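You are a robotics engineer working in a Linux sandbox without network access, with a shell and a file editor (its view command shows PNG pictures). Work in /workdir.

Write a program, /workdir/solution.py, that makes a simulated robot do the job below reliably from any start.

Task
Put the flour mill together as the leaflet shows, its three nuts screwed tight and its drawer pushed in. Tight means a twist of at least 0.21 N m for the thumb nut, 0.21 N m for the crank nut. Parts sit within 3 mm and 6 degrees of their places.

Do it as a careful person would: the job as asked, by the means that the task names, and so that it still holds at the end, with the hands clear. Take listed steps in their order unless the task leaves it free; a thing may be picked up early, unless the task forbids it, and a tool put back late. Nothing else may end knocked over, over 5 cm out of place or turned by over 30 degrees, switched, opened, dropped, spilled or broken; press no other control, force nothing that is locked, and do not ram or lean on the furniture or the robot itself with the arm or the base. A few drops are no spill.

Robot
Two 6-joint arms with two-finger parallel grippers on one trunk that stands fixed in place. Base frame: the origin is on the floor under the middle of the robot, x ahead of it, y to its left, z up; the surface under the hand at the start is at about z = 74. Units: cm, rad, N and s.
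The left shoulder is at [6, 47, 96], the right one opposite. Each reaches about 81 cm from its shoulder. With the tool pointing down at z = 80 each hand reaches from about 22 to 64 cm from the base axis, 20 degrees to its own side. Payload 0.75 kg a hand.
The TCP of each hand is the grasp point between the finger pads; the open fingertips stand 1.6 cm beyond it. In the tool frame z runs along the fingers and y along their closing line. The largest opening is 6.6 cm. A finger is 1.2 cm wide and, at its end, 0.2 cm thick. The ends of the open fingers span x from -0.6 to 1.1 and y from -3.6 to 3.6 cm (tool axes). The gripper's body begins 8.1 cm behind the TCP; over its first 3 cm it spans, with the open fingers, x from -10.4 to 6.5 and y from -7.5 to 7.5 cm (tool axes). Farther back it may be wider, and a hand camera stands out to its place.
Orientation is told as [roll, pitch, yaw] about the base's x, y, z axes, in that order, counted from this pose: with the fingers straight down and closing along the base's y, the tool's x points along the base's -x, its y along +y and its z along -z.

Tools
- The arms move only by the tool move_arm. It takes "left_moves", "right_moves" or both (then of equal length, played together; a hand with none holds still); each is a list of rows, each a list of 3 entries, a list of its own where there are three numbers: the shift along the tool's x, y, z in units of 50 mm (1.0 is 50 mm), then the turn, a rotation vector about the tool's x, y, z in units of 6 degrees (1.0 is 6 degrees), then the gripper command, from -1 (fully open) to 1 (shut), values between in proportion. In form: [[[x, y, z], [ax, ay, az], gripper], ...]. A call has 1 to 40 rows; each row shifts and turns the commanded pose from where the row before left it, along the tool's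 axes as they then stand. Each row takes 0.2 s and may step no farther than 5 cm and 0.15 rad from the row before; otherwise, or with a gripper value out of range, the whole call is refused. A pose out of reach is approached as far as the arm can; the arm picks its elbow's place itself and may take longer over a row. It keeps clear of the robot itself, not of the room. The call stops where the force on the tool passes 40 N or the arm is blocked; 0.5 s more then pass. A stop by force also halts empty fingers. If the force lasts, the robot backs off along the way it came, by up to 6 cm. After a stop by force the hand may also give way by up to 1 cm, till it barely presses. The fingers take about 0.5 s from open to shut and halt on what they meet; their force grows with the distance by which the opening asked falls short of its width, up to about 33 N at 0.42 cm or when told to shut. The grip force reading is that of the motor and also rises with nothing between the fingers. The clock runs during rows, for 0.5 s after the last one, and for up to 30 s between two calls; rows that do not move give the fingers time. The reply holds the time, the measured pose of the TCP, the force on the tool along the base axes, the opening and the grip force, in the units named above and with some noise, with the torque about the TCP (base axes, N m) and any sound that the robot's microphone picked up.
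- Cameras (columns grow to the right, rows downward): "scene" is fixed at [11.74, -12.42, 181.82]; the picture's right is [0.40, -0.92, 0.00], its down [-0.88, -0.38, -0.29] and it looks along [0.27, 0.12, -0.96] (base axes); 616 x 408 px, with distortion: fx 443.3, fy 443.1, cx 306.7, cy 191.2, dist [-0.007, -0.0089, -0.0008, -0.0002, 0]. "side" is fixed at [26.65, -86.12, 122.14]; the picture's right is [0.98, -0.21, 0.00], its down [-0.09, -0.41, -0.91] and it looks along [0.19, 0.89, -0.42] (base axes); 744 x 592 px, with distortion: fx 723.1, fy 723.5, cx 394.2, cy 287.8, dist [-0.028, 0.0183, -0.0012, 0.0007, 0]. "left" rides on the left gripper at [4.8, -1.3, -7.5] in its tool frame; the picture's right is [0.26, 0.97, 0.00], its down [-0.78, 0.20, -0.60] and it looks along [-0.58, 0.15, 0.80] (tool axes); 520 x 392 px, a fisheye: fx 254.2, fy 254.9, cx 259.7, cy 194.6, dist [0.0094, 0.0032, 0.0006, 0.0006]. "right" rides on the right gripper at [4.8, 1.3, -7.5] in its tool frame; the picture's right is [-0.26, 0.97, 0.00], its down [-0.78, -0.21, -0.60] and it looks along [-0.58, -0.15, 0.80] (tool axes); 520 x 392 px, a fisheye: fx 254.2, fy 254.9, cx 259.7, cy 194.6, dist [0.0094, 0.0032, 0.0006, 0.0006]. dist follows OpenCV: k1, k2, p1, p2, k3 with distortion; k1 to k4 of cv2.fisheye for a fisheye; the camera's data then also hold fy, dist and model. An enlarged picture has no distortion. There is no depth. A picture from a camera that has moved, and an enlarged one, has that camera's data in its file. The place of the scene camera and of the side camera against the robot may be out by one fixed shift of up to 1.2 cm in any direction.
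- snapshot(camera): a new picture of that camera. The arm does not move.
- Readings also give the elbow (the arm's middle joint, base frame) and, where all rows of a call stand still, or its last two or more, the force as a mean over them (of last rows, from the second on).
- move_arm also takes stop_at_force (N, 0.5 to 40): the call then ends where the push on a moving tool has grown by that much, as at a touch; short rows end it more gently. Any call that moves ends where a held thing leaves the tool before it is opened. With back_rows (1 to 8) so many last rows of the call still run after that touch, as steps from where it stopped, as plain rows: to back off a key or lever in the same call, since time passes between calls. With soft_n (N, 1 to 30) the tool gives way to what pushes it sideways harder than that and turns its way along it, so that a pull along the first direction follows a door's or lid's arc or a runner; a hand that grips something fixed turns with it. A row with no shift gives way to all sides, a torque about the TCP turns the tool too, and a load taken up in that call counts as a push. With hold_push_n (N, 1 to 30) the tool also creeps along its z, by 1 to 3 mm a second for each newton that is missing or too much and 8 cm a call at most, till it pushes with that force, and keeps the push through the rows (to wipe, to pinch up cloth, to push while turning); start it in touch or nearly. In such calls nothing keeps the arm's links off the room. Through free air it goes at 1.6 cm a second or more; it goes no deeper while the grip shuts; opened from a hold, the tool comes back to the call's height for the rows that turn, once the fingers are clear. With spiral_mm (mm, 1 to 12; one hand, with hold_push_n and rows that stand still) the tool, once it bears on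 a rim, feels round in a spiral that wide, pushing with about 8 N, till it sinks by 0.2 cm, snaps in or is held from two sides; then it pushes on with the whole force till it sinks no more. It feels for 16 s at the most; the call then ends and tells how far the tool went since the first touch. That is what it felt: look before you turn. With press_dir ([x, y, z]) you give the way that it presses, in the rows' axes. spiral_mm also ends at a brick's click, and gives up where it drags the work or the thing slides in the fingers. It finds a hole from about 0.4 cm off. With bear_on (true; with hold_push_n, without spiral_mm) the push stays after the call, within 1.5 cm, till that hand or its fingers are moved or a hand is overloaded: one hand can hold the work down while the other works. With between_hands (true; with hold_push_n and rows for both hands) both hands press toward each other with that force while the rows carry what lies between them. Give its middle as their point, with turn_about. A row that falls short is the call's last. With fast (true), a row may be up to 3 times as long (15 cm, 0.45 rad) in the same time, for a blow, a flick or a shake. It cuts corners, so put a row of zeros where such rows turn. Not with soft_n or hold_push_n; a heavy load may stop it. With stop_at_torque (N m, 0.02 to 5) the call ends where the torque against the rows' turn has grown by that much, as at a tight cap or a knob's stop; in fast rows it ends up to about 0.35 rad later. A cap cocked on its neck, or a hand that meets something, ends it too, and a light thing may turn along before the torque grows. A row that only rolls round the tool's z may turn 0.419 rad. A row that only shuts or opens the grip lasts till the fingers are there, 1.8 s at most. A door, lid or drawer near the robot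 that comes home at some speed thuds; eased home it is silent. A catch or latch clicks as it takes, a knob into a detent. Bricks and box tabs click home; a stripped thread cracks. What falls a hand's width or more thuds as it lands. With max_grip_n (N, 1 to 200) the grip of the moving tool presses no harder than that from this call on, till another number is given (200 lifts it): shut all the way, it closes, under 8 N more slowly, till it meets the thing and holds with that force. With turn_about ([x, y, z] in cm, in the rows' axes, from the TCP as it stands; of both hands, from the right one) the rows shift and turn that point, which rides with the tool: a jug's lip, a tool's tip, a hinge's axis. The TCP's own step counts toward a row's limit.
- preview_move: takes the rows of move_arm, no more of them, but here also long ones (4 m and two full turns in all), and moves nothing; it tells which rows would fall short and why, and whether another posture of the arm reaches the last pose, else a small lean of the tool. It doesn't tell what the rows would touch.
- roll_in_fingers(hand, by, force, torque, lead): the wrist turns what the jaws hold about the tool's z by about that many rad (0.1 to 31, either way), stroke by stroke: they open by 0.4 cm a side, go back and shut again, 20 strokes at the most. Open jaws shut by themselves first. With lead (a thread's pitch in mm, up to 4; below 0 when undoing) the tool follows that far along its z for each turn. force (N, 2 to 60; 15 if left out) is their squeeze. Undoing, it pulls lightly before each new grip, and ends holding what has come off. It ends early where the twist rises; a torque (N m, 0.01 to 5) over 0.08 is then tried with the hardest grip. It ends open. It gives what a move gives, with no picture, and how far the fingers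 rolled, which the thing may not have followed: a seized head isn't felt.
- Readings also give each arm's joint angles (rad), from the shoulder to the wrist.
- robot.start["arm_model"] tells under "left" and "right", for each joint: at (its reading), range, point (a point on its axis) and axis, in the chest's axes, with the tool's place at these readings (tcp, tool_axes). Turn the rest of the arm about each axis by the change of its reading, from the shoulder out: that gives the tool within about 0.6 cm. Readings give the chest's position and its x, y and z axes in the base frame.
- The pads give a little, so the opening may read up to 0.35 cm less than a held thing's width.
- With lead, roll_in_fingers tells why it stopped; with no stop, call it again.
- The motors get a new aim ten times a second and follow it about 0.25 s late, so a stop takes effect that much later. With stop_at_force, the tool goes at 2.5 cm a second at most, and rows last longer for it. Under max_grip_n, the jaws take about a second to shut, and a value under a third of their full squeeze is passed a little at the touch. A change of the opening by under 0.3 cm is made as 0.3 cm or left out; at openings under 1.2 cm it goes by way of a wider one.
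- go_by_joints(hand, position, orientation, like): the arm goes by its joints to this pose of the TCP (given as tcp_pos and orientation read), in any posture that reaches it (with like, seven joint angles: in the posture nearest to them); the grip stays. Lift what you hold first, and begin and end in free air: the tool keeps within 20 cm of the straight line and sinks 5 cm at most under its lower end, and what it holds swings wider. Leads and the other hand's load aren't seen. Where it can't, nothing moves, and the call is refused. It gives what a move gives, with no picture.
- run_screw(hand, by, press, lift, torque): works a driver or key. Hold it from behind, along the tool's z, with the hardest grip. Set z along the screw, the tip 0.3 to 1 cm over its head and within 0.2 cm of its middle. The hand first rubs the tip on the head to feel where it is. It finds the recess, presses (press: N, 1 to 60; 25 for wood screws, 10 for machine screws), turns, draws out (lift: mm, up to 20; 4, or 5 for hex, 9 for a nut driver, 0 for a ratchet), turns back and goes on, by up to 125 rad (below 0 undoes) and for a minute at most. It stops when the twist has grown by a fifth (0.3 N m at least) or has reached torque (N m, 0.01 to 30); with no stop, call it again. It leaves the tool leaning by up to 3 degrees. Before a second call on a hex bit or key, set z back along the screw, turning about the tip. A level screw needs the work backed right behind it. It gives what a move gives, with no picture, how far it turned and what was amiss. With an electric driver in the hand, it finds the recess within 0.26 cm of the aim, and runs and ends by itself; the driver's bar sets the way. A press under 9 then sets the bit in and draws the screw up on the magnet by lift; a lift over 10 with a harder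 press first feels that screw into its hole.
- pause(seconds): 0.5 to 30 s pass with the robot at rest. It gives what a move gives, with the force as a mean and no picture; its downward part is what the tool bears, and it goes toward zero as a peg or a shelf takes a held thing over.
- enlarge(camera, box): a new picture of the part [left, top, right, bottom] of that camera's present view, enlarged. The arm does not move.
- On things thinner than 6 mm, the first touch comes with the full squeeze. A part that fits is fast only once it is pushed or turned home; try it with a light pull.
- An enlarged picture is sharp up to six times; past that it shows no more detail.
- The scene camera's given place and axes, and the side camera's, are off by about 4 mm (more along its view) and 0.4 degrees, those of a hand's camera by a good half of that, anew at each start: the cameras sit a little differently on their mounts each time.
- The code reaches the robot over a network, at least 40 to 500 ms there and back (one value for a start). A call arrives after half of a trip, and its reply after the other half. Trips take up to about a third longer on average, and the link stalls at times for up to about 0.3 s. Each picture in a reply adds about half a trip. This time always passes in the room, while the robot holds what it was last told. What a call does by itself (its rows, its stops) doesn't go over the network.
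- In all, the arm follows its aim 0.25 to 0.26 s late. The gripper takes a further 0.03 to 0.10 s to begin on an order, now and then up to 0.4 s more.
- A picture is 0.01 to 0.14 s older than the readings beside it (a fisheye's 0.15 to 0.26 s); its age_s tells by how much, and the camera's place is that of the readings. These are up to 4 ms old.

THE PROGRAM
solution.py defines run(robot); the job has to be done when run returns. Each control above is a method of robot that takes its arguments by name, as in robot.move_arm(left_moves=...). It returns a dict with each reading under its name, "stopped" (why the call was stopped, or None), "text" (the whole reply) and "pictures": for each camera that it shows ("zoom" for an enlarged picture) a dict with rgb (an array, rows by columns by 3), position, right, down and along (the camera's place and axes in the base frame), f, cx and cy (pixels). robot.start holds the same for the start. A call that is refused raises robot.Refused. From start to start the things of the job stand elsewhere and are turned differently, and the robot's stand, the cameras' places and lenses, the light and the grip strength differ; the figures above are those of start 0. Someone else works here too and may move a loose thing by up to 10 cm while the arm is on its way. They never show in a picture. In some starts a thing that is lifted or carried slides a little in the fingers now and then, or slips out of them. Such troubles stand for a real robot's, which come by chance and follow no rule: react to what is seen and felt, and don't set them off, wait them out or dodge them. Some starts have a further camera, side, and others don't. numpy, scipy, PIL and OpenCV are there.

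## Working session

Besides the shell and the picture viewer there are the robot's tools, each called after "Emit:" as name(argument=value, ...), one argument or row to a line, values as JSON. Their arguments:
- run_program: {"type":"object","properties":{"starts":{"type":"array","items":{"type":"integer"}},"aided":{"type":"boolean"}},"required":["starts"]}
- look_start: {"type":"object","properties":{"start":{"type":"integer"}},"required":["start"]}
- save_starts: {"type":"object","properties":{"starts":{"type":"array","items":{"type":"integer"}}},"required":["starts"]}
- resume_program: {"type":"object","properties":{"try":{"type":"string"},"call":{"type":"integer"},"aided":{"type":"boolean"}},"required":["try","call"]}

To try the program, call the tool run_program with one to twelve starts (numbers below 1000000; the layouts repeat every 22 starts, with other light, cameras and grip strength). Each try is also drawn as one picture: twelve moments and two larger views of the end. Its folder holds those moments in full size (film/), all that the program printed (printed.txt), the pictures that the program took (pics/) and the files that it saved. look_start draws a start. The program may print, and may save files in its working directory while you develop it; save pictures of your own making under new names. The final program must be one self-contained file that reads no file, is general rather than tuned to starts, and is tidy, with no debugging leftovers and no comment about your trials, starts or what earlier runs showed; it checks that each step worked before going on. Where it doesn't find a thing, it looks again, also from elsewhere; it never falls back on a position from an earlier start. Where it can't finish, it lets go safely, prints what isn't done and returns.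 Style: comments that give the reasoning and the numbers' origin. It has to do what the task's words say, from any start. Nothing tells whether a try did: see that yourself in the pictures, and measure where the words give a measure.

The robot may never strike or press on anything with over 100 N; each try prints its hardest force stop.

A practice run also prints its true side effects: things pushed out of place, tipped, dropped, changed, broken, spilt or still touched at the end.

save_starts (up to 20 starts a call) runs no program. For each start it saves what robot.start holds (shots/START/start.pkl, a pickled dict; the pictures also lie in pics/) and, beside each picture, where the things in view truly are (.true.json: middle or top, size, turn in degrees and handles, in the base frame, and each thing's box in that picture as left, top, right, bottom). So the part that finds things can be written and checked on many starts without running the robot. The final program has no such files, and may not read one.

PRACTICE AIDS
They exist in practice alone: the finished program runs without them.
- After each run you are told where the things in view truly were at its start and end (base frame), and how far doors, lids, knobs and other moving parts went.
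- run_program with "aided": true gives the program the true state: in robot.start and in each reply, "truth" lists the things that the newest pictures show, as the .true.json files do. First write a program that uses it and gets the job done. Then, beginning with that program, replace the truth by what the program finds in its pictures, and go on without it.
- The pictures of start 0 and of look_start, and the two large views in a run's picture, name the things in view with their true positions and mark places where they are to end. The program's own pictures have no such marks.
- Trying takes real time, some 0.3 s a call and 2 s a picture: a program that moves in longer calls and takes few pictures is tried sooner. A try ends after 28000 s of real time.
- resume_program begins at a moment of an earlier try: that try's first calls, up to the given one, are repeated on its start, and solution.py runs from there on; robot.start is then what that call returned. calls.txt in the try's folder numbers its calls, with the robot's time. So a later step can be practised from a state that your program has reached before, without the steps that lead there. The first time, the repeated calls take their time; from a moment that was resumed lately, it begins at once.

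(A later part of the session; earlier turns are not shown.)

```bash
cd /workdir; cat src/60_world.py src/80_hands.py
```

```text
# ---------------------------------------------------------------------------
# Seeing: fitting the shapes to pictures, and keeping track of everything
# ---------------------------------------------------------------------------

def search(picture, points, directions, T, root):
    """The twist, within the prior whose root is given, at which the edges match the picture best.

    All shifts in the picture are tried at once, for a few steps along the two ways in which the
    prior changes the outline most.
    """
    pixels, normals = in_picture(picture, T, points, directions)
    flow = np.stack([pixel_slopes(picture, T, points, np.tile(axis, (len(points), 1))) @ root
                     for axis in np.eye(2)], 1)
    shift = flow.mean(0)
    spread = shift @ shift.T + np.eye(2)
    _, size, modes = np.linalg.svd(np.einsum("nk,nkj->nj", normals, flow - shift), full_matrices=False)
    size /= math.sqrt(len(points))
    reach = min(3.5 * math.sqrt(np.linalg.eigvalsh(spread)[1]), 0.6 * picture.width)
    if reach < 5 and size[0] < 1.5:
        return np.zeros(6), 1
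    shrink = int(np.clip(max(reach / 30, size[0] / 4, size[1] / 2) + 1, 1, max(1, pixels.std(0).min() / 6)))
    counts = [min(int(2.5 * s / (2.0 * shrink) + 0.5), most) for s, most in zip(size, (7, 2))]
    few = slice(None, None, len(points) // 200 + 1)
    best = -np.inf, None
    for a, b in itertools.product(*[np.linspace(-2.5, 2.5, 2 * n + 1) if n else (0,) for n in counts]):
        trial, turned = in_picture(picture, T @ twist(root @ (a * modes[0] + b * modes[1])), points, directions)
        trial += pixels.mean(0) - trial.mean(0)
        scores, steps = slide_scores(picture, trial[few], turned[few], reach, shrink)
        grid = np.stack(np.meshgrid(steps, steps), -1)
        scores = scores - 0.003 * (a * a + b * b + (grid @ np.linalg.inv(spread) * grid).sum(-1))
        if scores.max() > best[0]:
            best = scores.max(), trial + grid.reshape(-1, 2)[scores.argmax()]
    x = np.zeros(6)
    A = flow.reshape(-1, 6) / (shrink * math.sqrt(len(points) / 20))
    for _ in range(3):
        rest = best[1] - picture.project(apply(T @ twist(root @ x), points))
        x += np.linalg.solve(A.T @ A + np.eye(6), A.T @ rest.ravel() / (shrink * math.sqrt(len(points) / 20)) - x)
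    return root @ x, shrink


Match = collections.namedtuple("Match", "twist slopes surprise support oddness count")


def fit(picture, mesh, T, prior, screens):
    """Fit a mesh, expected at T in the camera's axes. None if too little of it is in view."""
    root = np.linalg.cholesky(prior + np.diag(sigmas(0.003, 0.01) ** 2))
    scale = picture.f / norm(apply(T, mesh.middle))          # pixels to the cm
    spacing = float(np.clip(0.1 * scale, 2.0, 5.0))
    points, directions = outline(picture, mesh, T, screens, spacing)
    if len(points) < 20:
        return None
    x, shrink = search(picture, points, directions, T, root)
    fine = max(0.8, 0.012 * scale)                           # the shapes are good to about 0.12 mm
    stiffness = np.linalg.inv(root @ root.T)
    for sigma in np.geomspace(max(2.0 * shrink, 2.2 * fine), fine, 4):
        start = T @ twist(x)
        points, directions = outline(picture, mesh, start, screens, spacing)
        if len(points) < 20:
            return None
        pixels, normals = in_picture(picture, start, points, directions)
        offsets, clearness = picture.edges_across(pixels, normals, max(4.0, 3 * sigma))
        J, change = pixel_slopes(picture, start, points, normals), np.zeros(6)
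        for _ in range(4):
            found, sure = snap(offsets, clearness, J @ change, sigma)
            # Neighbours err alike: all points together count as 30 independent ones at most.
            weights = sure * min(0.3, 30 / (sure.sum() + 1e-9)) / min(sigma, 2 * fine) ** 2
            H, g = J.T @ (J * weights[:, None]), J.T @ (weights * found)
            change = np.linalg.solve(H + stiffness, g - stiffness @ x)
        before, x = x, untwist(twist(x) @ twist(change))
    values, vectors = np.linalg.eigh(root.T @ H @ root)
    values = np.sqrt(np.maximum(values, 1e-9))
    A = (vectors * values).T @ np.linalg.inv(root)
    surprise = A @ (x - change) + (vectors / values).T @ root.T @ g
    return Match(x, A, surprise, float(sure.mean()), math.sqrt(x @ stiffness @ x), len(points))


def merit(match):
    """The share of the edges that were found, less a toll for a pose that is far from the expected one."""
    return match.support - 0.03 * max(0.0, match.oddness - 3.5)


class Thing(Frame):
    def __init__(self, belief, kind, mesh):
        super().__init__(belief, None, np.eye(4), np.ones(6))
        self.kind, self.mesh, self.cloud = kind, mesh, mesh.cloud(0.45)
        self.known = False
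        self.support = 0.0        # the share of its edges that the last picture showed
        self.tightness = 0.0      # of a nut


class Camera(Frame):
    def __init__(self, belief, name, data, arm=None):
        self.name, self.lens, self.arm = name, Picture(data), arm
        if arm:
            self.told = inverse(shifted(chain(arm.q)[0], arm.shoulder)) @ self.lens.told
            super().__init__(belief, arm, self.told, sigmas((0.16, 0.16, 0.3), 0.25))
        else:
            super().__init__(belief, None, self.lens.told, sigmas((0.6, 0.6, 0.9), 0.45))


ON_TABLE = sigmas((0.02, 0.02, 0.01), (0.05, 0.05, 0.1))


class World:
    def __init__(self, robot):
        self.robot, self.belief = robot, Belief()
        self.arms = [Arm(robot, self.belief, side) for side in ("left", "right")]
        self.cameras = {name: Camera(self.belief, name, data, next((a for a in self.arms if a.side == name), None))
                        for name, data in robot.start["pictures"].items()}
        self.things, self.base = [], None
        self.table = None                 # the hull of all that has been seen to stand on it
        self.fence = np.zeros((0, 3))     # beyond it stand other people's things

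    def add(self, kind, mesh):
        self.things.append(Thing(self.belief, kind, mesh))
        return self.things[-1]

    def absorb(self, part):
        """A part that sits for good becomes a piece of the mill."""
        self.base.mesh = self.base.mesh.joined(part.mesh, part.local)
        self.base.cloud = np.concatenate([self.base.cloud, apply(part.local, part.cloud)])
        self.things.remove(part)

    def all(self, kind):
        return [thing for thing in self.things if thing.kind == kind]

    def missing(self):
        return [thing for thing in self.things if not thing.known]

    def on_table(self, points):
        return (points @ self.table.equations[:, :2].T + self.table.equations[:, 2]).max() < 2.0

    def other(self, arm):
        return self.arms[arm is self.arms[0]]

    def shoot(self, name, points=None, border=0.0):
        """A new picture; given points in the room, an enlargement of where they are (None if out of view)."""
        camera = self.cameras[name]
        lens = camera.lens
        for arm in self.arms:
            arm.settle()
        if points is None:
            data = self.robot.snapshot(camera=name)["pictures"][name]
        else:
            seen = apply(inverse(camera.pose), points)
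            pixels = lens.project(seen)
            inside = (seen[:, 2] > 0) & lens.holds(pixels, 0)
            if inside.sum() < 5:
                return None
            pad = border * lens.f / np.linalg.norm(seen[inside], axis=1).min() + 2
            low, high = pixels[inside].min(0) - pad, pixels[inside].max(0) + pad
            half = np.maximum((high - low) / 2, lens.height / 12)   # sharp up to six times
            box = np.clip([(low + high) / 2 - half, (low + high) / 2 + half], 0, (lens.width, lens.height))
            if lens.model == "fisheye" and half.max() > 150:  # hardly larger than the whole picture
                return self.shoot(name)
            data = self.robot.enlarge(camera=name, box=[int(round(v)) for v in box.ravel()])["pictures"]["zoom"]
        picture = Picture(data)
        picture.camera = camera
        if camera.arm:
            camera.arm.read(picture.told @ inverse(camera.told))
        return picture

    def screens(self, camera, thing):
        """The triangles of all that may hide the thing, in the camera's axes."""
        view = inverse(camera.pose)
        middle = apply(view @ thing.pose, thing.mesh.middle)
        pieces = [(t.mesh, t.pose) for t in self.things if t.known and t is not thing]
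        for arm in self.arms:
            pieces.append((finger_mesh(round(arm.gap, 2)), arm.pose))
            if arm is not camera.arm:
                pieces += [(arm.palm, arm.pose), (link_mesh(arm.q), pose(arm.shoulder))]
        triangles = [apply(view, SHELF.triangles)] if camera.pose[0, 3] < SHELF_X + 2 else [np.zeros((0, 3, 3))]
        for mesh, T in pieces:
            centre = apply(view @ T, mesh.middle)
            share = np.clip(centre @ middle / (middle @ middle), 0, 1)
            if norm(centre - share * middle) < mesh.radius + thing.mesh.radius + 2:
                triangles.append(apply(view @ T, mesh.triangles))
        return np.concatenate(triangles)

    def match(self, picture, thing, wider=None):
        T, J = thing.seen_from(picture.camera)
        prior = J @ self.belief.cov @ J.T
        if wider is not None:
            prior = prior + thing.wander(wider)
        return fit(picture, thing.mesh, T, prior, self.screens(picture.camera, thing))

    def see(self, picture, thing, moves=()):
        """Take in what the picture shows of the thing. False if it is not there, None if out of view.

        `moves` are spreads, ever wider, by which it may have moved unseen. One of them is taken
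        where it explains the picture clearly better.
        """
        best, moved = self.match(picture, thing) if picture else None, None
        if best is None:
            return None
        for spread in moves:
            if merit(best) > 0.68:    # as good as it gets
                break
            other = self.match(picture, thing, spread)
            if other and merit(other) > merit(best) + 0.05:
                best, moved = other, spread
        if merit(best) < 0.36:     # a glimpse of an edge proves nothing
            return False if best.count > 60 else None
        if moved is not None:
            thing.loosen(moved)
        self.accept(picture, thing, best)
        return True

    def accept(self, picture, thing, match):
        self.belief.update(match.slopes @ thing.seen_from(picture.camera)[1], match.surprise, np.eye(6))
        thing.support = match.support

    def close_up(self, name, *things, border=0.8):
        return self.shoot(name, np.concatenate([apply(t.pose, t.cloud[::5]) for t in things]), border)

    def look(self, name, thing, moves=(), border=0.8):
        return self.see(self.close_up(name, thing, border=border), thing, moves)

    def set_camera(self, arm):
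        """Learn how the hand's camera sits on its mount from where it sees the fingers."""
        camera = self.cameras[arm.side]
        for opening in (WIDEST, 3.0):
            arm.grip(opening)
            picture = self.shoot(arm.side, apply(arm.pose, block((-1, 1.3), (-opening / 2 - 0.7, opening / 2 + 0.7), (-1.5, 1.6))))
            T = inverse(camera.local)
            J = np.zeros((6, len(self.belief.cov)))
            J[:, camera.index] = -adjoint(camera.local)
            match = fit(picture, finger_mesh(round(arm.gap, 2), -2.5), T, J @ self.belief.cov @ J.T, None)
            if match and match.support > 0.3:
                self.belief.update(match.slopes @ J, match.surprise, np.eye(6))
# ---------------------------------------------------------------------------
# Taking a part, and putting it in its place
# ---------------------------------------------------------------------------

# By how much a part may have moved unseen, a little or much: in the fingers, or over the table.
SLID = (sigmas(0.12, 2), sigmas(0.5, 8))
PUSHED = (sigmas((0.3, 0.3, 0.01), (0.05, 0.05, 4)), sigmas((1.5, 1.5, 0.01), (0.05, 0.05, 15)))
PAD = (PAD_X, 0, TIP)
LIFT = 3.0 * UP      # frees a part from its peg or hole on the board


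def slips(arm):
    """The ways in which a held part may have slid: most readily it pivots about the line between the pads."""
    A = adjoint(inverse(arm.held.local) @ pose(PAD))
    return (SLID[0], A @ np.diag(sigmas((0.1, 0.03, 0.1), (1.5, 8, 1.5)) ** 2) @ A.T, SLID[1])


def survey(world, arm, within=34):
    """The hand camera's whole view. The things in it tell where the hand truly is."""
    picture = world.shoot(arm.side)
    near = [t for t in world.things if t.known and t.parent is None and norm(t.pose[:3, 3] - arm.pose[:3, 3]) < within]
    return picture, {t: world.see(picture, t, PUSHED[:1]) for t in sorted(near, key=lambda t: -t.mesh.radius)}


def inspect(world, arm, thing, border=0.8):
    """Have a close look at a thing that is not in the hand; if it is on the mill, at the mill first."""
    picture = world.close_up(arm.side, thing, border=border)
    if thing.parent is None:
        return world.see(picture, thing, PUSHED)
    world.see(picture, world.base, PUSHED[:1])
    return world.see(picture, thing, SLID)


def confirm(world, arm, thing, border=0.8, may_hide=False):
    seen = inspect(world, arm, thing, border)
    if seen is False or seen is None and not may_hide:
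        thing.known = False
        raise Trouble(f"the {thing.kind} is not where it was")


def close_in(arm, goal, within=0.1):
    for _ in range(4):
        way = arm.miss(goal, PAD)[:3]
        if norm(way) < within:
            break
        arm.inch(way, PAD)


def reach_for(world, arm, thing, hand, opening):
    """Bring the open fingers around a thing; `hand` is the tool's pose in its axes."""
    arm.grip(opening)
    travel(world, arm, backed(thing.pose @ hand, HOVER))
    survey(world, arm)
    confirm(world, arm, thing, 1.5, may_hide=True)
    arm.follow(arm.line(backed(thing.pose @ hand, 2.0)))
    confirm(world, arm, thing)
    arm.follow(arm.line(backed(thing.pose @ hand, 0.6), 0.5))
    close_in(arm, thing.pose @ hand)


def has_width(arm, width):
    """The pads give, so the opening may read up to 0.35 cm less than the width."""
    return -0.38 < arm.gap - width < 0.3


def shut_on(arm, thing, width):
    opening = arm.opening
    arm.grip(0)
    if not has_width(arm, width):
        arm.grip(opening)
        raise Trouble(f"the fingers missed the {thing.kind}")


def pick(world, arm, thing, hold, lift=LIFT):
    reach_for(world, arm, thing, hand_on(thing.kind, hold), open_for(thing.kind))
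    shut_on(arm, thing, KINDS[thing.kind].width)
    thing.hang_on(arm)
    thing.loosen(SLID[0])
    arm.held = thing
    arm.follow(arm.line(shifted(arm.pose, lift), 0.6), free=False)
    if not world.look(arm.side, thing, slips(arm)):
        raise Trouble(f"the {thing.kind} is not seen in the hand")


def withdraw(arm, opening):
    arm.grip(opening)
    arm.follow(arm.line(backed(arm.pose, 3.0), 0.6), free=False)


def let_go(world, arm, parent):
    """Open the fingers and draw them back; True if the part is then seen."""
    thing, arm.held = arm.held, None
    thing.hang_on(parent)
    thing.loosen(SLID[0])
    withdraw(arm, open_for(thing.kind))
    return inspect(world, arm, thing)


class Way:
    """The straight way on which a held part comes to its seat, a pose in the base's axes.

    Heights are counted from the seat along the z of `axes`, which is up for all but the drawer.
    """

    def __init__(self, world, arm, seat, axes=np.eye(4)):
        self.world, self.arm, self.held, self.seat, self.axes = world, arm, arm.held, seat, axes
        self.aside = np.zeros(3)

    @property
    def frame(self):
        return self.world.base.pose @ self.seat @ self.axes

    def part_at(self, height, aside=0.0):
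        x, y, turn = self.aside + aside
        return self.frame @ flat(x, y, height, turn) @ inverse(self.axes)

    def hand_at(self, height, aside=0.0):
        return self.part_at(height, aside) @ inverse(self.held.local)

    @property
    def offset(self):
        return untwist(inverse(self.part_at(0) @ self.axes) @ self.held.pose @ self.axes)

    @property
    def height(self):
        return self.offset[2]

    def is_open(self, *heights):
        """Whether the hand, as it holds the part now, can be at these heights."""
        space = Space(self.world, self.arm)
        poses = [self.hand_at(height) for height in heights]
        path = [self.arm.angles_for(T, 0.05) for T in poses]
        return all(q is not None and space.hand_room(T, q, self.arm.gap, low=1.0) > 0.3 for T, q in zip(poses, path))

    def along(self, path, free=False, push=0.0):
        self.arm.follow(path, free, -push * self.frame[:3, 2], self.held.local[:3, 3])

    def go(self, height, free=False, push=0.0):
        self.along(self.arm.line(self.hand_at(height), 0.6), free, push)

    def inch(self, height, free=False):
        if norm(self.offset[3:]) > 1.0 * DEG:  # shifts alone let the hand's tilt drift
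            return self.go(height, free)
        self.arm.inch(self.part_at(height)[:3, 3] - self.held.pose[:3, 3], self.held.local[:3, 3], free)

    def sink(self, low, step, most):
        """Lower the part to this height, pushing with up to `most` N; False where it is held up."""
        push = 0.0
        while self.height > low + 0.1:
            before = self.height
            goal = max(before - step, low - 0.15)
            if push or before - goal > 0.5:
                self.go(goal, push=push)
            else:
                self.inch(goal)
            note('      sink %.2f -> %.2f push %.0f' % (before, goal, push), self.offset[:3], self.offset[3:] / DEG, self.arm.reply[self.arm.side + "_ft_force"])
            if before - self.height < 0.3 * (before - goal):
                if push >= most:
                    return False
                push += 1.5
        return True

    def wiggle(self, reach, turn):
        """Rub the part about on what holds it up; True if it has sunk."""
        before, t = self.height, np.linspace(0, 2 * math.pi, 25)[1:]
        asides = np.c_[reach * np.sin(3 * t), reach * np.sin(4 * t), turn * np.sin(2 * t)]
        self.along([self.arm.need(self.hand_at(before - 0.1, aside)) for aside in asides], push=2.0)
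        note('      wiggle', self.offset[:3], self.offset[3:] / DEG)
        return self.height < before - 0.2

    def sight(self, gate):
        """Look at the held part and at the mill, near where they meet."""
        world, held = self.world, self.held
        spots = np.concatenate([apply(held.pose, held.cloud[::5]),
                                apply(self.part_at(gate), block((-1, 1), (-1, 1), (-1, 0)))])
        picture = world.shoot(self.arm.side, spots, 0.6)
        held.loosen(sigmas(0.02, 0.3))
        if not world.see(picture, held, slips(self.arm)):
            raise Trouble(f"the {held.kind} is not seen in the hand")
        world.see(picture, world.base, PUSHED[:1])
        for thing in world.all("spindle"):
            if thing.parent is world.base:
                world.see(picture, thing)

    def approach(self, gate, lead):
        """Come from anywhere to 1 cm before the first narrow place."""
        world, arm = self.world, self.arm
        travel(world, arm, self.hand_at(gate + lead))
        if survey(world, arm)[1].get(world.base) is False:
            confirm(world, arm, world.base)
        self.sight(gate)
        self.go(gate + 1.0, free=True)


# Where a part is held up again and again, the aim is moved about by a little (cm, cm, rad).
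DITHER = [(0, 0, 0), (0.07, 0, 0.05), (-0.07, 0, -0.05), (0, 0.07, 0), (0, -0.07, 0.09), (0.14, 0, -0.09),
          (-0.14, 0, 0), (0, 0.14, 0.05), (0, -0.14, -0.05)]


def edge_down(way, gate, free):
    """Look from just above a narrow place, and close in on it."""
    way.sight(gate)
    for _ in range(2):
        if way.height > gate + 0.4:
            way.inch(max(way.height - 0.35, gate + 0.2), free)
            note('      over', way.offset[:3], way.offset[3:] / DEG)


def work_down(way, low, step, most):
    """Lower the part to this height. Where it is held up: wiggle it, or lift it, look and try again."""
    for aside in DITHER:
        if way.sink(low, step, most) or way.wiggle(0.15, 0.07) and way.sink(low, step, most):
            way.aside = np.zeros(3)
            return
        stop, way.aside = way.height, np.array(aside)
        note('   blocked at', stop)
        way.go(stop + 1.2)
        way.go(stop + 0.8)
        edge_down(way, stop, False)
    raise Trouble(f"the {way.held.kind} does not go on")


def pass_gates(way, gates):
    """Bring the part through its gates, the heights at which its foot meets a narrow place."""
    for gate in gates:
        if way.height > gate - 0.3:
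            note('  gate', gate)
            work_down(way, gate + 0.9, 1.5, 6.0)
            edge_down(way, gate, gate == gates[0] and way.height > gate + 0.5)
            work_down(way, gate - 0.3, 0.3, 1.5)
```

```bash
cd /workdir; cat src/81_find.py src/82_plan.py
```

```text
# ---------------------------------------------------------------------------
# Finding things: their outlines and colours are slid over a picture, and the
# best guesses are checked in enlargements
# ---------------------------------------------------------------------------

KIT = ["base", "board", "leaflet", "housing", "drawer", "crank", "hopper", "bridge", "burr", "crank nut",
       "spindle", "spacer", "spacer", "bushing", "bushing", "thumb nut", "thumb nut"]
# The board's pegs, holes and battens, as the places of the parts' feet in its axes.
BOARD_TOP = 2.0
SLOTS = {"bushing": [(-3, 0, BOARD_TOP), (-9, 0, BOARD_TOP)], "spacer": [(-3, 7.5, BOARD_TOP), (-9, 7.5, BOARD_TOP)],
         "burr": [(4.5, -0.5, BOARD_TOP)], "crank nut": [(9, -7, BOARD_TOP)], "spindle": [(7, 7, 0.4)],
         "bridge": [(-3, -7.5, 2.7)]}
# Colours against the table's, as logarithms: brightness, red over green, green over blue; and their spread.
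BARE = (0, 0, 0), (0.3, 0.1, 0.12)
BLACK = (-0.9, -0.05, -0.08), (0.4, 0.15, 0.2)
STEEL = (-0.3, 0.05, 0.05), (0.6, 0.25, 0.3)      # it mirrors what is around it
WOOD = (-0.15, 0.2, 0.33), (0.35, 0.12, 0.17)
BRASS = (-0.1, 0.12, 0.8), (0.6, 0.17, 0.35)
# A second colour is that of a knob.
COLOURS = {"base": [BLACK], "housing": [BLACK], "bridge": [BLACK], "crank nut": [BLACK], "board": [WOOD],
           "burr": [STEEL], "spindle": [STEEL], "spacer": [STEEL], "thumb nut": [BRASS],
           "drawer": [((-0.55, 0.28, 0.35), (0.5, 0.17, 0.2)), BRASS], "crank": [((-0.6, 0.8, 0), (0.6, 0.35, 0.2)), WOOD],
           "hopper": [((-0.8, 1.1, 0.1), (0.7, 0.45, 0.3))], "bushing": [((0.35, -0.02, 0), (0.3, 0.12, 0.17))],
           "leaflet": [((0.4, -0.03, -0.05), (0.3, 0.12, 0.2))]}
AREA = (24, 78), (-70, 56)      # x and y: what the arms can reach of the table, and the leaflet behind it
GUESSED = sigmas((0.5, 0.5, 0.6), (0.5, 0.5, 4))


def spots(xs, ys, spacing):
    xs, ys = (np.linspace(low, high, math.ceil((high - low) / spacing) + 1) for low, high in (xs, ys))
    return np.array(block(xs, ys, (TABLE,)))


def colours_at(picture, points):
    """The colours at those of the points in the room that are in the picture."""
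    seen = apply(inverse(picture.camera.pose), points)
    pixels = picture.project(seen)
    x, y = np.round(pixels[picture.holds(pixels) & (seen[:, 2] > 0)]).astype(int).T
    return picture.rgb[y, x].astype(np.float32)


def table_colour(picture):
    """Most of the area near the robot is bare table, whatever the light."""
    return np.median(colours_at(picture, spots((34, 56), (-45, 20), 1.0)), 0)


def likeness(rgb, white, colour):
    red, green, blue = np.moveaxis(np.log((rgb + 6.0) / (white + 6.0)), -1, 0)
    off = (np.stack([(red + green + blue) / 3, red - green, green - blue], -1) - colour[0]) / colour[1]
    return np.exp(-0.5 * np.square(off).sum(-1)).astype(np.float32)


def coats(thing, seen, most):
    """For each of its colours, points on the thing's visible faces; `seen` is its pose in the camera's axes."""
    cloud = thing.cloud
    on_knob = {"crank": cloud[:, 2] > 2.2, "drawer": cloud[:, 1] < -4.8}.get(thing.kind, np.zeros(len(cloud), bool))
    groups = [points[::len(points) // most + 1] for points in (cloud[~on_knob], cloud[on_knob]) if len(points)]
    triangles = apply(seen, thing.mesh.triangles)
    return [points[~hidden(apply(seen, points), triangles, 0.25)] for points in groups]


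def blend(body, knob=None):
    """A thing is only as likely as both of its colours are."""
    return body if knob is None else body ** 0.7 * (knob + 0.02) ** 0.3


def ring_around(pixels, pad, count=30):
    corners = pixels[ConvexHull(pixels, qhull_options="QJ").vertices]
    sides = np.roll(corners, -1, 0) - corners
    length = np.linalg.norm(sides, axis=1)
    marks = (np.arange(count) + 0.5) * length.sum() / count
    k = np.searchsorted(np.cumsum(length), marks)
    along = unit(sides[k])
    return corners[k] + (marks - (np.cumsum(length) - length)[k])[:, None] * along + pad * along[:, ::-1] * (1, -1)


class Search:
    """Looking for things in what one camera sees from where it is now."""

    def __init__(self, world, name):
        self.world, self.name = world, name
        self.whole = world.shoot(name)
        self.white = table_colour(self.whole)

    def ground(self, place):
        """The height of what is under a place: the table or the board."""
        on_board = any(board.known and (np.abs(apply(inverse(board.pose), place)[:2]) < (12.5, 11)).all()
                       for board in self.world.all("board"))
        return TABLE + BOARD_TOP * on_board

    def is_taken(self, thing, T):
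        """Whether a known thing fills this place."""
        points = apply(T, thing.cloud[::3])
        for other in self.world.things:
            if other.known and other.kind != "board" and norm(other.pose[:3, 3] - T[:3, 3]) < 30:
                apart = cKDTree(apply(other.pose, other.cloud)).query(points, distance_upper_bound=1)[0]
                if np.mean(apart < 0.5) > 0.25:
                    return True
        return False

    def slid(self, picture, colours, thing, T, reach):
        """The best score within `reach` cm of a pose, and the pose that has it."""
        eye = picture.camera.pose
        seen, shrink = inverse(eye) @ T, picture.width // colours[0].shape[1]
        middle = apply(seen, thing.mesh.middle)
        scale = picture.f / norm(middle)
        points, directions = outline(picture, thing.mesh, seen, None, max(2.0, 0.12 * scale * thing.mesh.radius), 100)
        if len(points) < 12:
            return 0.0, T
        edges, steps = slide_scores(picture, *in_picture(picture, seen, points, directions), reach * scale, shrink)

        def share(layer, pixels):
            return slide([layer] * len(pixels), pixels, reach * scale, shrink)[0] if len(pixels) else 0.3
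        inside = blend(*[share(layer, picture.project(apply(seen, points)))
                         for layer, points in zip(colours, coats(thing, seen, 70))])
        outside = share(colours[0], ring_around(picture.project(apply(seen, points)), 0.4 * scale + 2 * shrink))
        scores = (edges + 0.05) * (inside + 0.05) * (1 - 0.7 * outside)
        row, column = np.unravel_index(scores.argmax(), scores.shape)
        ray = eye[:3, :3] @ picture.ray(picture.project(middle) + steps[[column, row]])
        before = apply(eye, middle)
        return float(scores.max()), shifted(T, eye[:3, 3] + ray * (before[2] - eye[2, 3]) / min(ray[2], -0.05) - before)

    def colour_layers(self, picture, thing):
        """Where the picture has the thing's colours, other than on known things.

        It is shrunk so that a pixel is a twentieth of the thing's radius.
        """
        scale = picture.f / (picture.camera.pose[2, 3] - TABLE)
        shrink = int(np.clip(scale * thing.mesh.radius / 20, 1, 4))
        size = picture.width // shrink, picture.height // shrink
        small, free = cv2.resize(picture.rgb, size, interpolation=cv2.INTER_AREA), np.ones(size[::-1], np.uint8)
        for other in self.world.things:
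            if other.known and other.kind != "board":
                corners = apply(other.seen_from(picture.camera)[0], other.mesh.triangles)
                for triangle in picture.project(corners[corners[:, :, 2].min(1) > 2]) / shrink:
                    cv2.fillConvexPoly(free, np.round(np.clip(triangle, -9999, 9999)).astype(np.int32), 0)
        return [free * likeness(small, self.white, colour) for colour in COLOURS[thing.kind]]

    def in_slots(self, thing):
        colours = self.colour_layers(self.whole, thing)
        return [self.slid(self.whole, colours, thing, spun(board.pose, turn) @ pose(slot), 0.4)
                for board in self.world.all("board") if board.known
                for slot in SLOTS.get(thing.kind, ()) for turn in turns(2)]

    def anywhere(self, picture, thing):
        """Guesses from tiles so small that the thing looks alike all over each."""
        colours, mesh, eye = self.colour_layers(picture, thing), thing.mesh, picture.camera.pose
        tile = (eye[2, 3] - TABLE) / 10 + mesh.radius / 4
        fold = 2 if thing.kind == "base" else KINDS[thing.kind].fold
        yaws = np.arange(0, 2 * math.pi / fold, 2 * math.pi if fold == ROUND else max(0.6 / mesh.radius, 0.07))
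        if thing.kind == "leaflet":      # it faces the robot
            yaws = np.arange(-110, -69, 4) * DEG
        guesses = []
        for spot in spots(*AREA, tile):
            spot[2] = self.ground(spot)
            around = spot + mesh.middle * UP + spots((-tile, tile), (-tile, tile), 0.4) * (1, 1, 0)
            if likeness(colours_at(picture, around), self.white, COLOURS[thing.kind][0]).sum() < 2 * mesh.radius:
                continue
            for yaw in yaws:
                score, T = self.slid(picture, colours, thing, flat(*spot, yaw) @ pose(-mesh.middle * (1, 1, 0)), 0.7 * tile)
                middle = apply(T, mesh.middle)
                rise = self.ground(middle) - spot[2]
                guesses.append((score, shifted(T, rise * (eye[:3, 3] - middle) / (eye[2, 3] - middle[2]))))
        return [guess for guess in guesses if self.may_be_at(thing, guess[1][:3, 3])]

    def may_be_at(self, thing, place):
        """The leaflet stands behind the base, and a board to the right of the base belongs to another kit."""
        base = self.world.base
        ahead, to_left, _ = place - base.pose[:3, 3]
        return {"leaflet": base.known and ahead > 8, "board": base.known and to_left > 0}.get(thing.kind, True)

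    def check(self, thing, guesses, most=5):
        """Enlarge the best guesses; True if the thing is at one of them."""
        world, found, tried = self.world, [], []
        for score, T in sorted(guesses, key=lambda guess: -guess[0])[:300]:
            if len(tried) == most or found and (found[0][0] > 0.9 or score < 0.6 * tried[0][0]):
                break
            if any(is_alike(thing, T, other) for _, other in tried) or self.is_taken(thing, T):
                continue
            tried.append((score, T))
            thing.reset(None, T, GUESSED)
            picture = world.close_up(self.name, thing, border=1.5)
            match = picture and fit(picture, thing.mesh, thing.seen_from(picture.camera)[0], thing.wander(GUESSED),
                                    world.screens(picture.camera, thing))
            if match:
                there = T @ twist(match.twist)
                faces = zip(coats(thing, inverse(picture.camera.pose) @ there, 600), COLOURS[thing.kind])
                colour = blend(*[np.append(likeness(colours_at(picture, apply(there, points)), self.white, colour), 0.3).mean()
                                 for points, colour in faces])
                note('    guess', thing.kind, T[:3, 3], round(yaw_of(T) / DEG), 'score %.3f merit %.2f colour %.2f n %d' % (score, merit(match), colour, match.count))
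                worth = merit(match) + 0.4 * colour      # under 0.4 where there is no such thing
                if worth > 0.47 and merit(match) > 0.3 and colour > 0.15:
                    found = sorted(found + [(worth, T, picture, match)], key=lambda hit: -hit[0])
        if found:
            _, T, picture, match = found[0]
            # The guess came from the same camera, so only the height is known beforehand.
            doubt = 0.01 if T[2, 3] < TABLE + 0.1 else 0.05
            thing.reset(None, T, sigmas((10, 10, doubt), (0.1, 0.1, 1 if KINDS[thing.kind].fold == ROUND else 20)))
            world.accept(picture, thing, match)
            thing.known = True
        return thing.known

    def run(self):
        """First in the whole picture, then in enlargements of one stretch of the table after another."""
        world = self.world
        for thing in world.missing():
            self.check(thing, self.in_slots(thing), 1) or self.check(thing, self.anywhere(self.whole, thing))
        if world.missing() and not self.whole.camera.arm:
            pictures = [world.shoot(self.name, spots((x - 13, x + 13), (y - 13, y + 13), 6.5))
                        for x, y, _ in spots((34, 54), (-58, 44), 21)]
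            for thing in world.missing():
                self.check(thing, [guess for picture in pictures if picture for guess in self.anywhere(picture, thing)])


def is_alike(thing, A, B):
    """Whether two poses are one guess."""
    turn = wrap(yaw_of(A) - yaw_of(B), 2 * math.pi / KINDS[thing.kind].fold)
    return norm(apply(A, thing.mesh.middle) - apply(B, thing.mesh.middle)) < 1.5 and abs(turn) < 15 * DEG


def lookout(arm, target):
    """A pose well above everything, from which the hand's camera looks toward a place on the table."""
    way = (target - arm.shoulder) * (1, 1, 0)
    place = arm.shoulder + unit(way) * np.clip(norm(way) - 16, 25, 50)
    return pose((*place[:2], 101), tool_axes(math.atan2(way[1], way[0]), 8 * DEG))


def faces_front(world, picture):
    """From above the base's ends look alike; but its back is all wood, and its front has wood at the sides only.

    Returns up to 1 where the near end looks as it should, down to -1 where it does not, and 0 in doubt.
    """
    base = world.base
    seen = base.seen_from(picture.camera)[0]
    side = math.copysign(1, inverse(seen)[1, 3])
    screens = np.concatenate([world.screens(picture.camera, base), apply(seen, base.mesh.triangles)])

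    def redness(xs):
        points = np.array(block(xs, (5.3 * side,), (1.7, 2.0, 2.3, 2.6, 2.9)))
        red, _, blue = colours_at(picture, apply(base.pose, points[~hidden(apply(seen, points), screens)])).T
        return np.median((red - blue) / (red + blue + 20)) if len(red) > 8 else np.nan
    middle, sides = redness((-1.2, -0.6, 0, 0.6, 1.2)), redness((-6, -5, -4, 4, 5, 6))
    note('    redness', side, middle, sides)
    return float(side * np.clip(3 * (middle / sides - 0.6), -1, 1)) if sides > 0.12 and np.isfinite(middle) else 0.0


def get_bearings(world):
    """Let each hand see the base from afar, which takes out most of its arm's error before it goes near anything."""
    base = world.base
    park(world, *world.arms)
    votes = [faces_front(world, world.close_up("scene", base)), 0.3 * base.pose[0, 1]]   # in doubt it faces the robot
    for arm in world.arms:
        park(world, world.other(arm))
        arm.grip(WIDEST)
        travel(world, arm, lookout(arm, base.pose[:3, 3]))
        picture, seen = survey(world, arm, 48)
        if not seen.get(base):
            confirm(world, arm, base)
        votes.append(faces_front(world, picture))
    if sum(votes) < 0:
        base.relabel(math.pi)


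def first_run(marks, flags, default):
    """The first mark from which on three flags are set."""
    return next((mark for k, mark in enumerate(marks) if sum(flags[k:k + 3]) == 3), default)


def mark_out(world):
    """Find the table's front edge, and the other kit to the right of ours, which also stands on a wooden board."""
    points = np.concatenate([apply(thing.pose, thing.cloud) for thing in world.things if thing.kind != "leaflet"])[:, :2]
    park(world, *world.arms)
    picture, rows = world.shoot("scene"), np.arange(22, 45, 0.5)
    white = table_colour(picture)
    bare = [(likeness(colours_at(picture, spots((x, x), (-25, 20), 0.5)), white, BARE) > 0.3).sum() > 50 for x in rows]
    front = first_run(rows, bare, 45)
    picture, rows = survey(world, world.arms[1], 48)[0], points[:, 1].min() - np.arange(0.5, 25, 0.5)
    white = table_colour(picture)
    wood = [(likeness(colours_at(picture, spots((30, 66), (y, y), 0.5) + BOARD_TOP * UP), white, WOOD) > 0.15).sum() > 16
            for y in rows]
    note('  front', front, 'fence', round(rows[0], 1), first_run(rows, wood, None))
    fence_off(world, points, front, first_run(rows, wood, rows[0] - 4))


def fence_off(world, kit, front, edge):
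    """What stands on the other board is up to 11 cm high, and begins 3 cm behind its edge."""
    world.table = ConvexHull(np.concatenate([kit, [(front + 3.5, -25), (front + 3.5, 20)]]))
    xs = np.arange(26, 70.0)
    world.fence = np.array(block(xs, edge - np.arange(3.0), TABLE + np.arange(3.0))
                           + block(xs, edge - np.array([2.5, 4, 6, 9]), TABLE + np.arange(12.0)))


def find_all(world):
    """Find whatever is not known: from the fixed cameras, and then with the hands' cameras from above."""
    if not world.things:
        world.base = [world.add(kind, KINDS[kind].mesh()) for kind in KIT][0]
    if not world.missing():
        return
    facing = yaw_of(world.base.pose)
    park(world, *world.arms)
    for thing in world.things:     # one thing that has been moved may not be the only one
        if thing.known and thing.parent is None and world.look("scene", thing, PUSHED[:1]) is False:
            thing.known = False
    for name in ("scene", "side"):
        if world.missing() and name in world.cameras:
            Search(world, name).run()
    for y in (0, -25, 25, -50, 45):
        arm = world.arms[y < 0]
        if world.missing():
            park(world, world.other(arm))
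            travel(world, arm, lookout(arm, np.array((44.0, y, TABLE))))
            survey(world, arm, 48)
            Search(world, arm.side).run()
    for thing in world.missing():
        if thing.kind not in ("board", "leaflet"):     # the job can be done without these
            raise Trouble(f"the {thing.kind} is nowhere to be seen")
        world.things.remove(thing)
    if world.table is None:
        mark_out(world)
    elif abs(wrap(yaw_of(world.base.pose) - facing)) > math.pi / 2:
        world.base.relabel(math.pi)
# ---------------------------------------------------------------------------
# Which arm, and which hold
# ---------------------------------------------------------------------------

Plan = collections.namedtuple("Plan", "ease arm hold here there")   # here, there: the part's turns


def best_plan(here, there):
    """From each arm's options at two places, the best way from the one to the other, or None."""
    plans = [Plan(here[arm][hold][0] + there[arm][hold][0], arm, hold, here[arm][hold][1], there[arm][hold][1])
             for arm in here for hold in here[arm] if hold in there[arm]]
    return max(plans, key=lambda plan: plan.ease, default=None)


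def spaces(world, *without):
    """Each arm's space once the other arm is parked."""
    return {arm: Space(world, arm, (world.other(arm), *without)) for arm in world.arms}


def both(world, thing, T, clear=LIFT, fold=None, without=()):
    return {arm: options(space, thing.kind, T, clear, fold) for arm, space in spaces(world, thing, *without).items()}


def take(world, thing, plan, lift=LIFT):
    park(world, world.other(plan.arm))
    thing.relabel(plan.here)
    note('  take', thing.kind, plan.arm.side, plan.hold, round(plan.ease, 2), round(plan.here / DEG), round(plan.there / DEG))
    pick(world, plan.arm, thing, plan.hold, lift)


def free_places(world, thing, near, keep_off=()):
    """Upright poses on the bare table with room for the fingers, the nearest to a spot first."""
    others = [apply(t.pose, t.cloud) for t in world.things if t.known and t is not thing] + list(keep_off)
    taken = cKDTree(np.concatenate([*others, world.fence])[:, :2])
    fold = KINDS[thing.kind].fold
    for spot in sorted(itertools.product(np.arange(28, 58, 3.0), np.arange(-51, 43, 3.0)), key=lambda spot: math.dist(spot, near[:2])):
        for yaw in [0.0] if fold == ROUND else np.arange(0, 360 / fold, 22.5) * DEG:
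            T = flat(*spot, TABLE, yaw) @ pose(-thing.mesh.middle * (1, 1, 0))
            points = apply(T, thing.cloud[::4])[:, :2]
            if world.on_table(points) and taken.query(points, distance_upper_bound=3)[0].min() > 2.0:
                yield T


def put_down(world, arm, place):
    """Set the held part on the table, feeling for it."""
    thing, way = arm.held, Way(world, arm, inverse(world.base.pose) @ place)
    travel(world, arm, way.hand_at(2.0))
    survey(world, arm)
    world.look(arm.side, thing, slips(arm))
    way.go(0.7, free=True)
    way.sink(-0.6, 0.3, 0.0)
    let_go(world, arm, None)
    thing.reset(None, flat(*thing.pose[:2, 3], TABLE, yaw_of(thing.pose)), PUSHED[0])
    confirm(world, arm, thing)


def best_relay(world, thing, near, there=None, keep_off=()):
    """The best way to a free place near a spot, from which the part can go on with one of the options `there`.

    Returns (the ease of the worse half, the first half's plan, the place), or None.
    """
    here, room, found = both(world, thing, thing.pose), spaces(world, thing), []

    def plan_via(place, end):
        return {arm: options(room[arm], thing.kind, place, LIFT, among=end[arm]) for arm in world.arms}

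    for place in free_places(world, thing, near, keep_off) if any(here.values()) else ():
        second = best_plan(plan_via(place, there), there) if there else Plan(0.0, *[None] * 4)
        first = second and best_plan(here, plan_via(place, here))
        if first:
            found.append((first.ease + second.ease, min(first.ease, second.ease), first, place))
            if len(found) >= (8 if max(choice[1] for choice in found) > -2 else 30):
                break
    return max(found, key=lambda choice: choice[0])[1:] if found else None


def relay(world, thing, plan, place):
    note('  aside', thing.kind, place[:2, 3], round(yaw_of(place) / DEG))
    take(world, thing, plan)
    put_down(world, plan.arm, spun(place, plan.there))


MIDDLE = (36, 0)     # both arms reach this spot with room to turn the hand


def disc(x, y, radius):
    return np.concatenate([at_height(circle(r, x, y), TABLE) for r in np.arange(1, radius, 2)])


def nearest_loose(world, thing, points):
    """The other loose parts, by their distance from some points."""
    tree = cKDTree(points)
    loose = [t for t in world.things if t is not thing and t.parent is None and KINDS[t.kind].holds]
    return sorted(loose, key=lambda t: tree.query(apply(t.pose, t.cloud))[0].min())


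def set_aside(world, thing, keep_off=(), depth=2):
    """Get a part out of the way, if possible not into the middle; or else a neighbour that hems it in."""
    for more in ([disc(*MIDDLE, 10)], []):
        found = best_relay(world, thing, thing.pose[:3, 3], keep_off=[*keep_off, *more])
        if found:
            return relay(world, thing, *found[1:])
    make_room(world, thing, keep_off, depth)


def make_room(world, thing, keep_off=(), depth=2):
    """Where its neighbours keep the hands from a part, move the nearest of them."""
    def count(*without):
        return sum(map(len, both(world, thing, thing.pose, without=without).values()))

    near, now = nearest_loose(world, thing, apply(thing.pose, thing.cloud))[:3], count()
    for others in [[t] for t in near] + [near[:2], near] if depth else ():
        if count(*others) > now:
            return set_aside(world, others[0], [disc(*apply(thing.pose, thing.mesh.middle)[:2], 12), *keep_off], depth - 1)
    raise Trouble(f"no hand can get at the {thing.kind}")


def fetch(world, thing, goal, clear, fold=None):
    """Pick the part up in a hold that also suits its goal. Returns the arm, and the part's turn there.

    A part that lies the wrong way, or by the wrong arm, is first set down elsewhere.
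    """
    there = both(world, thing, goal, clear, fold)
    if not any(there.values()):
        raise Trouble(f"no hand can reach the {thing.kind}'s place")
    for count in range(7):
        here = both(world, thing, thing.pose)
        plan = best_plan(here, there)
        found = None if plan and (plan.ease > -2.7 or count > 1) else best_relay(world, thing, MIDDLE, there)
        if plan and (not found or found[0] < plan.ease + 1):
            take(world, thing, plan)
            return plan.arm, plan.there
        if not found and count % 3 == 0:     # it may take two relays
            found = best_relay(world, thing, MIDDLE, keep_off=[apply(thing.pose, thing.cloud)])
        if found:
            relay(world, thing, *found[1:])
        elif any(here.values()) and count % 3 == 1:     # the middle may be crowded
            for other in nearest_loose(world, thing, [(*MIDDLE, TABLE)])[:1]:
                set_aside(world, other, [disc(*MIDDLE, 14)])
        else:
            make_room(world, thing)
    raise Trouble(f"no hand can take the {thing.kind} to its place")


def lay_by(world, arm):
    """Set the held part down at the nearest place that the hand can get to as it holds it."""
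    thing, space = arm.held, Space(world, arm)
    for place in free_places(world, thing, MIDDLE):
        for turn in turns(KINDS[thing.kind].fold):
            hand = spun(place, turn) @ inverse(thing.local)
            if (ease(space, [hand, backed(hand, 3.0), raised(hand, 2.0)], open_for(thing.kind)) or -9) > -1.5:
                return put_down(world, arm, spun(place, turn))
    raise Trouble(f"there is no place to set the {thing.kind} down")
```

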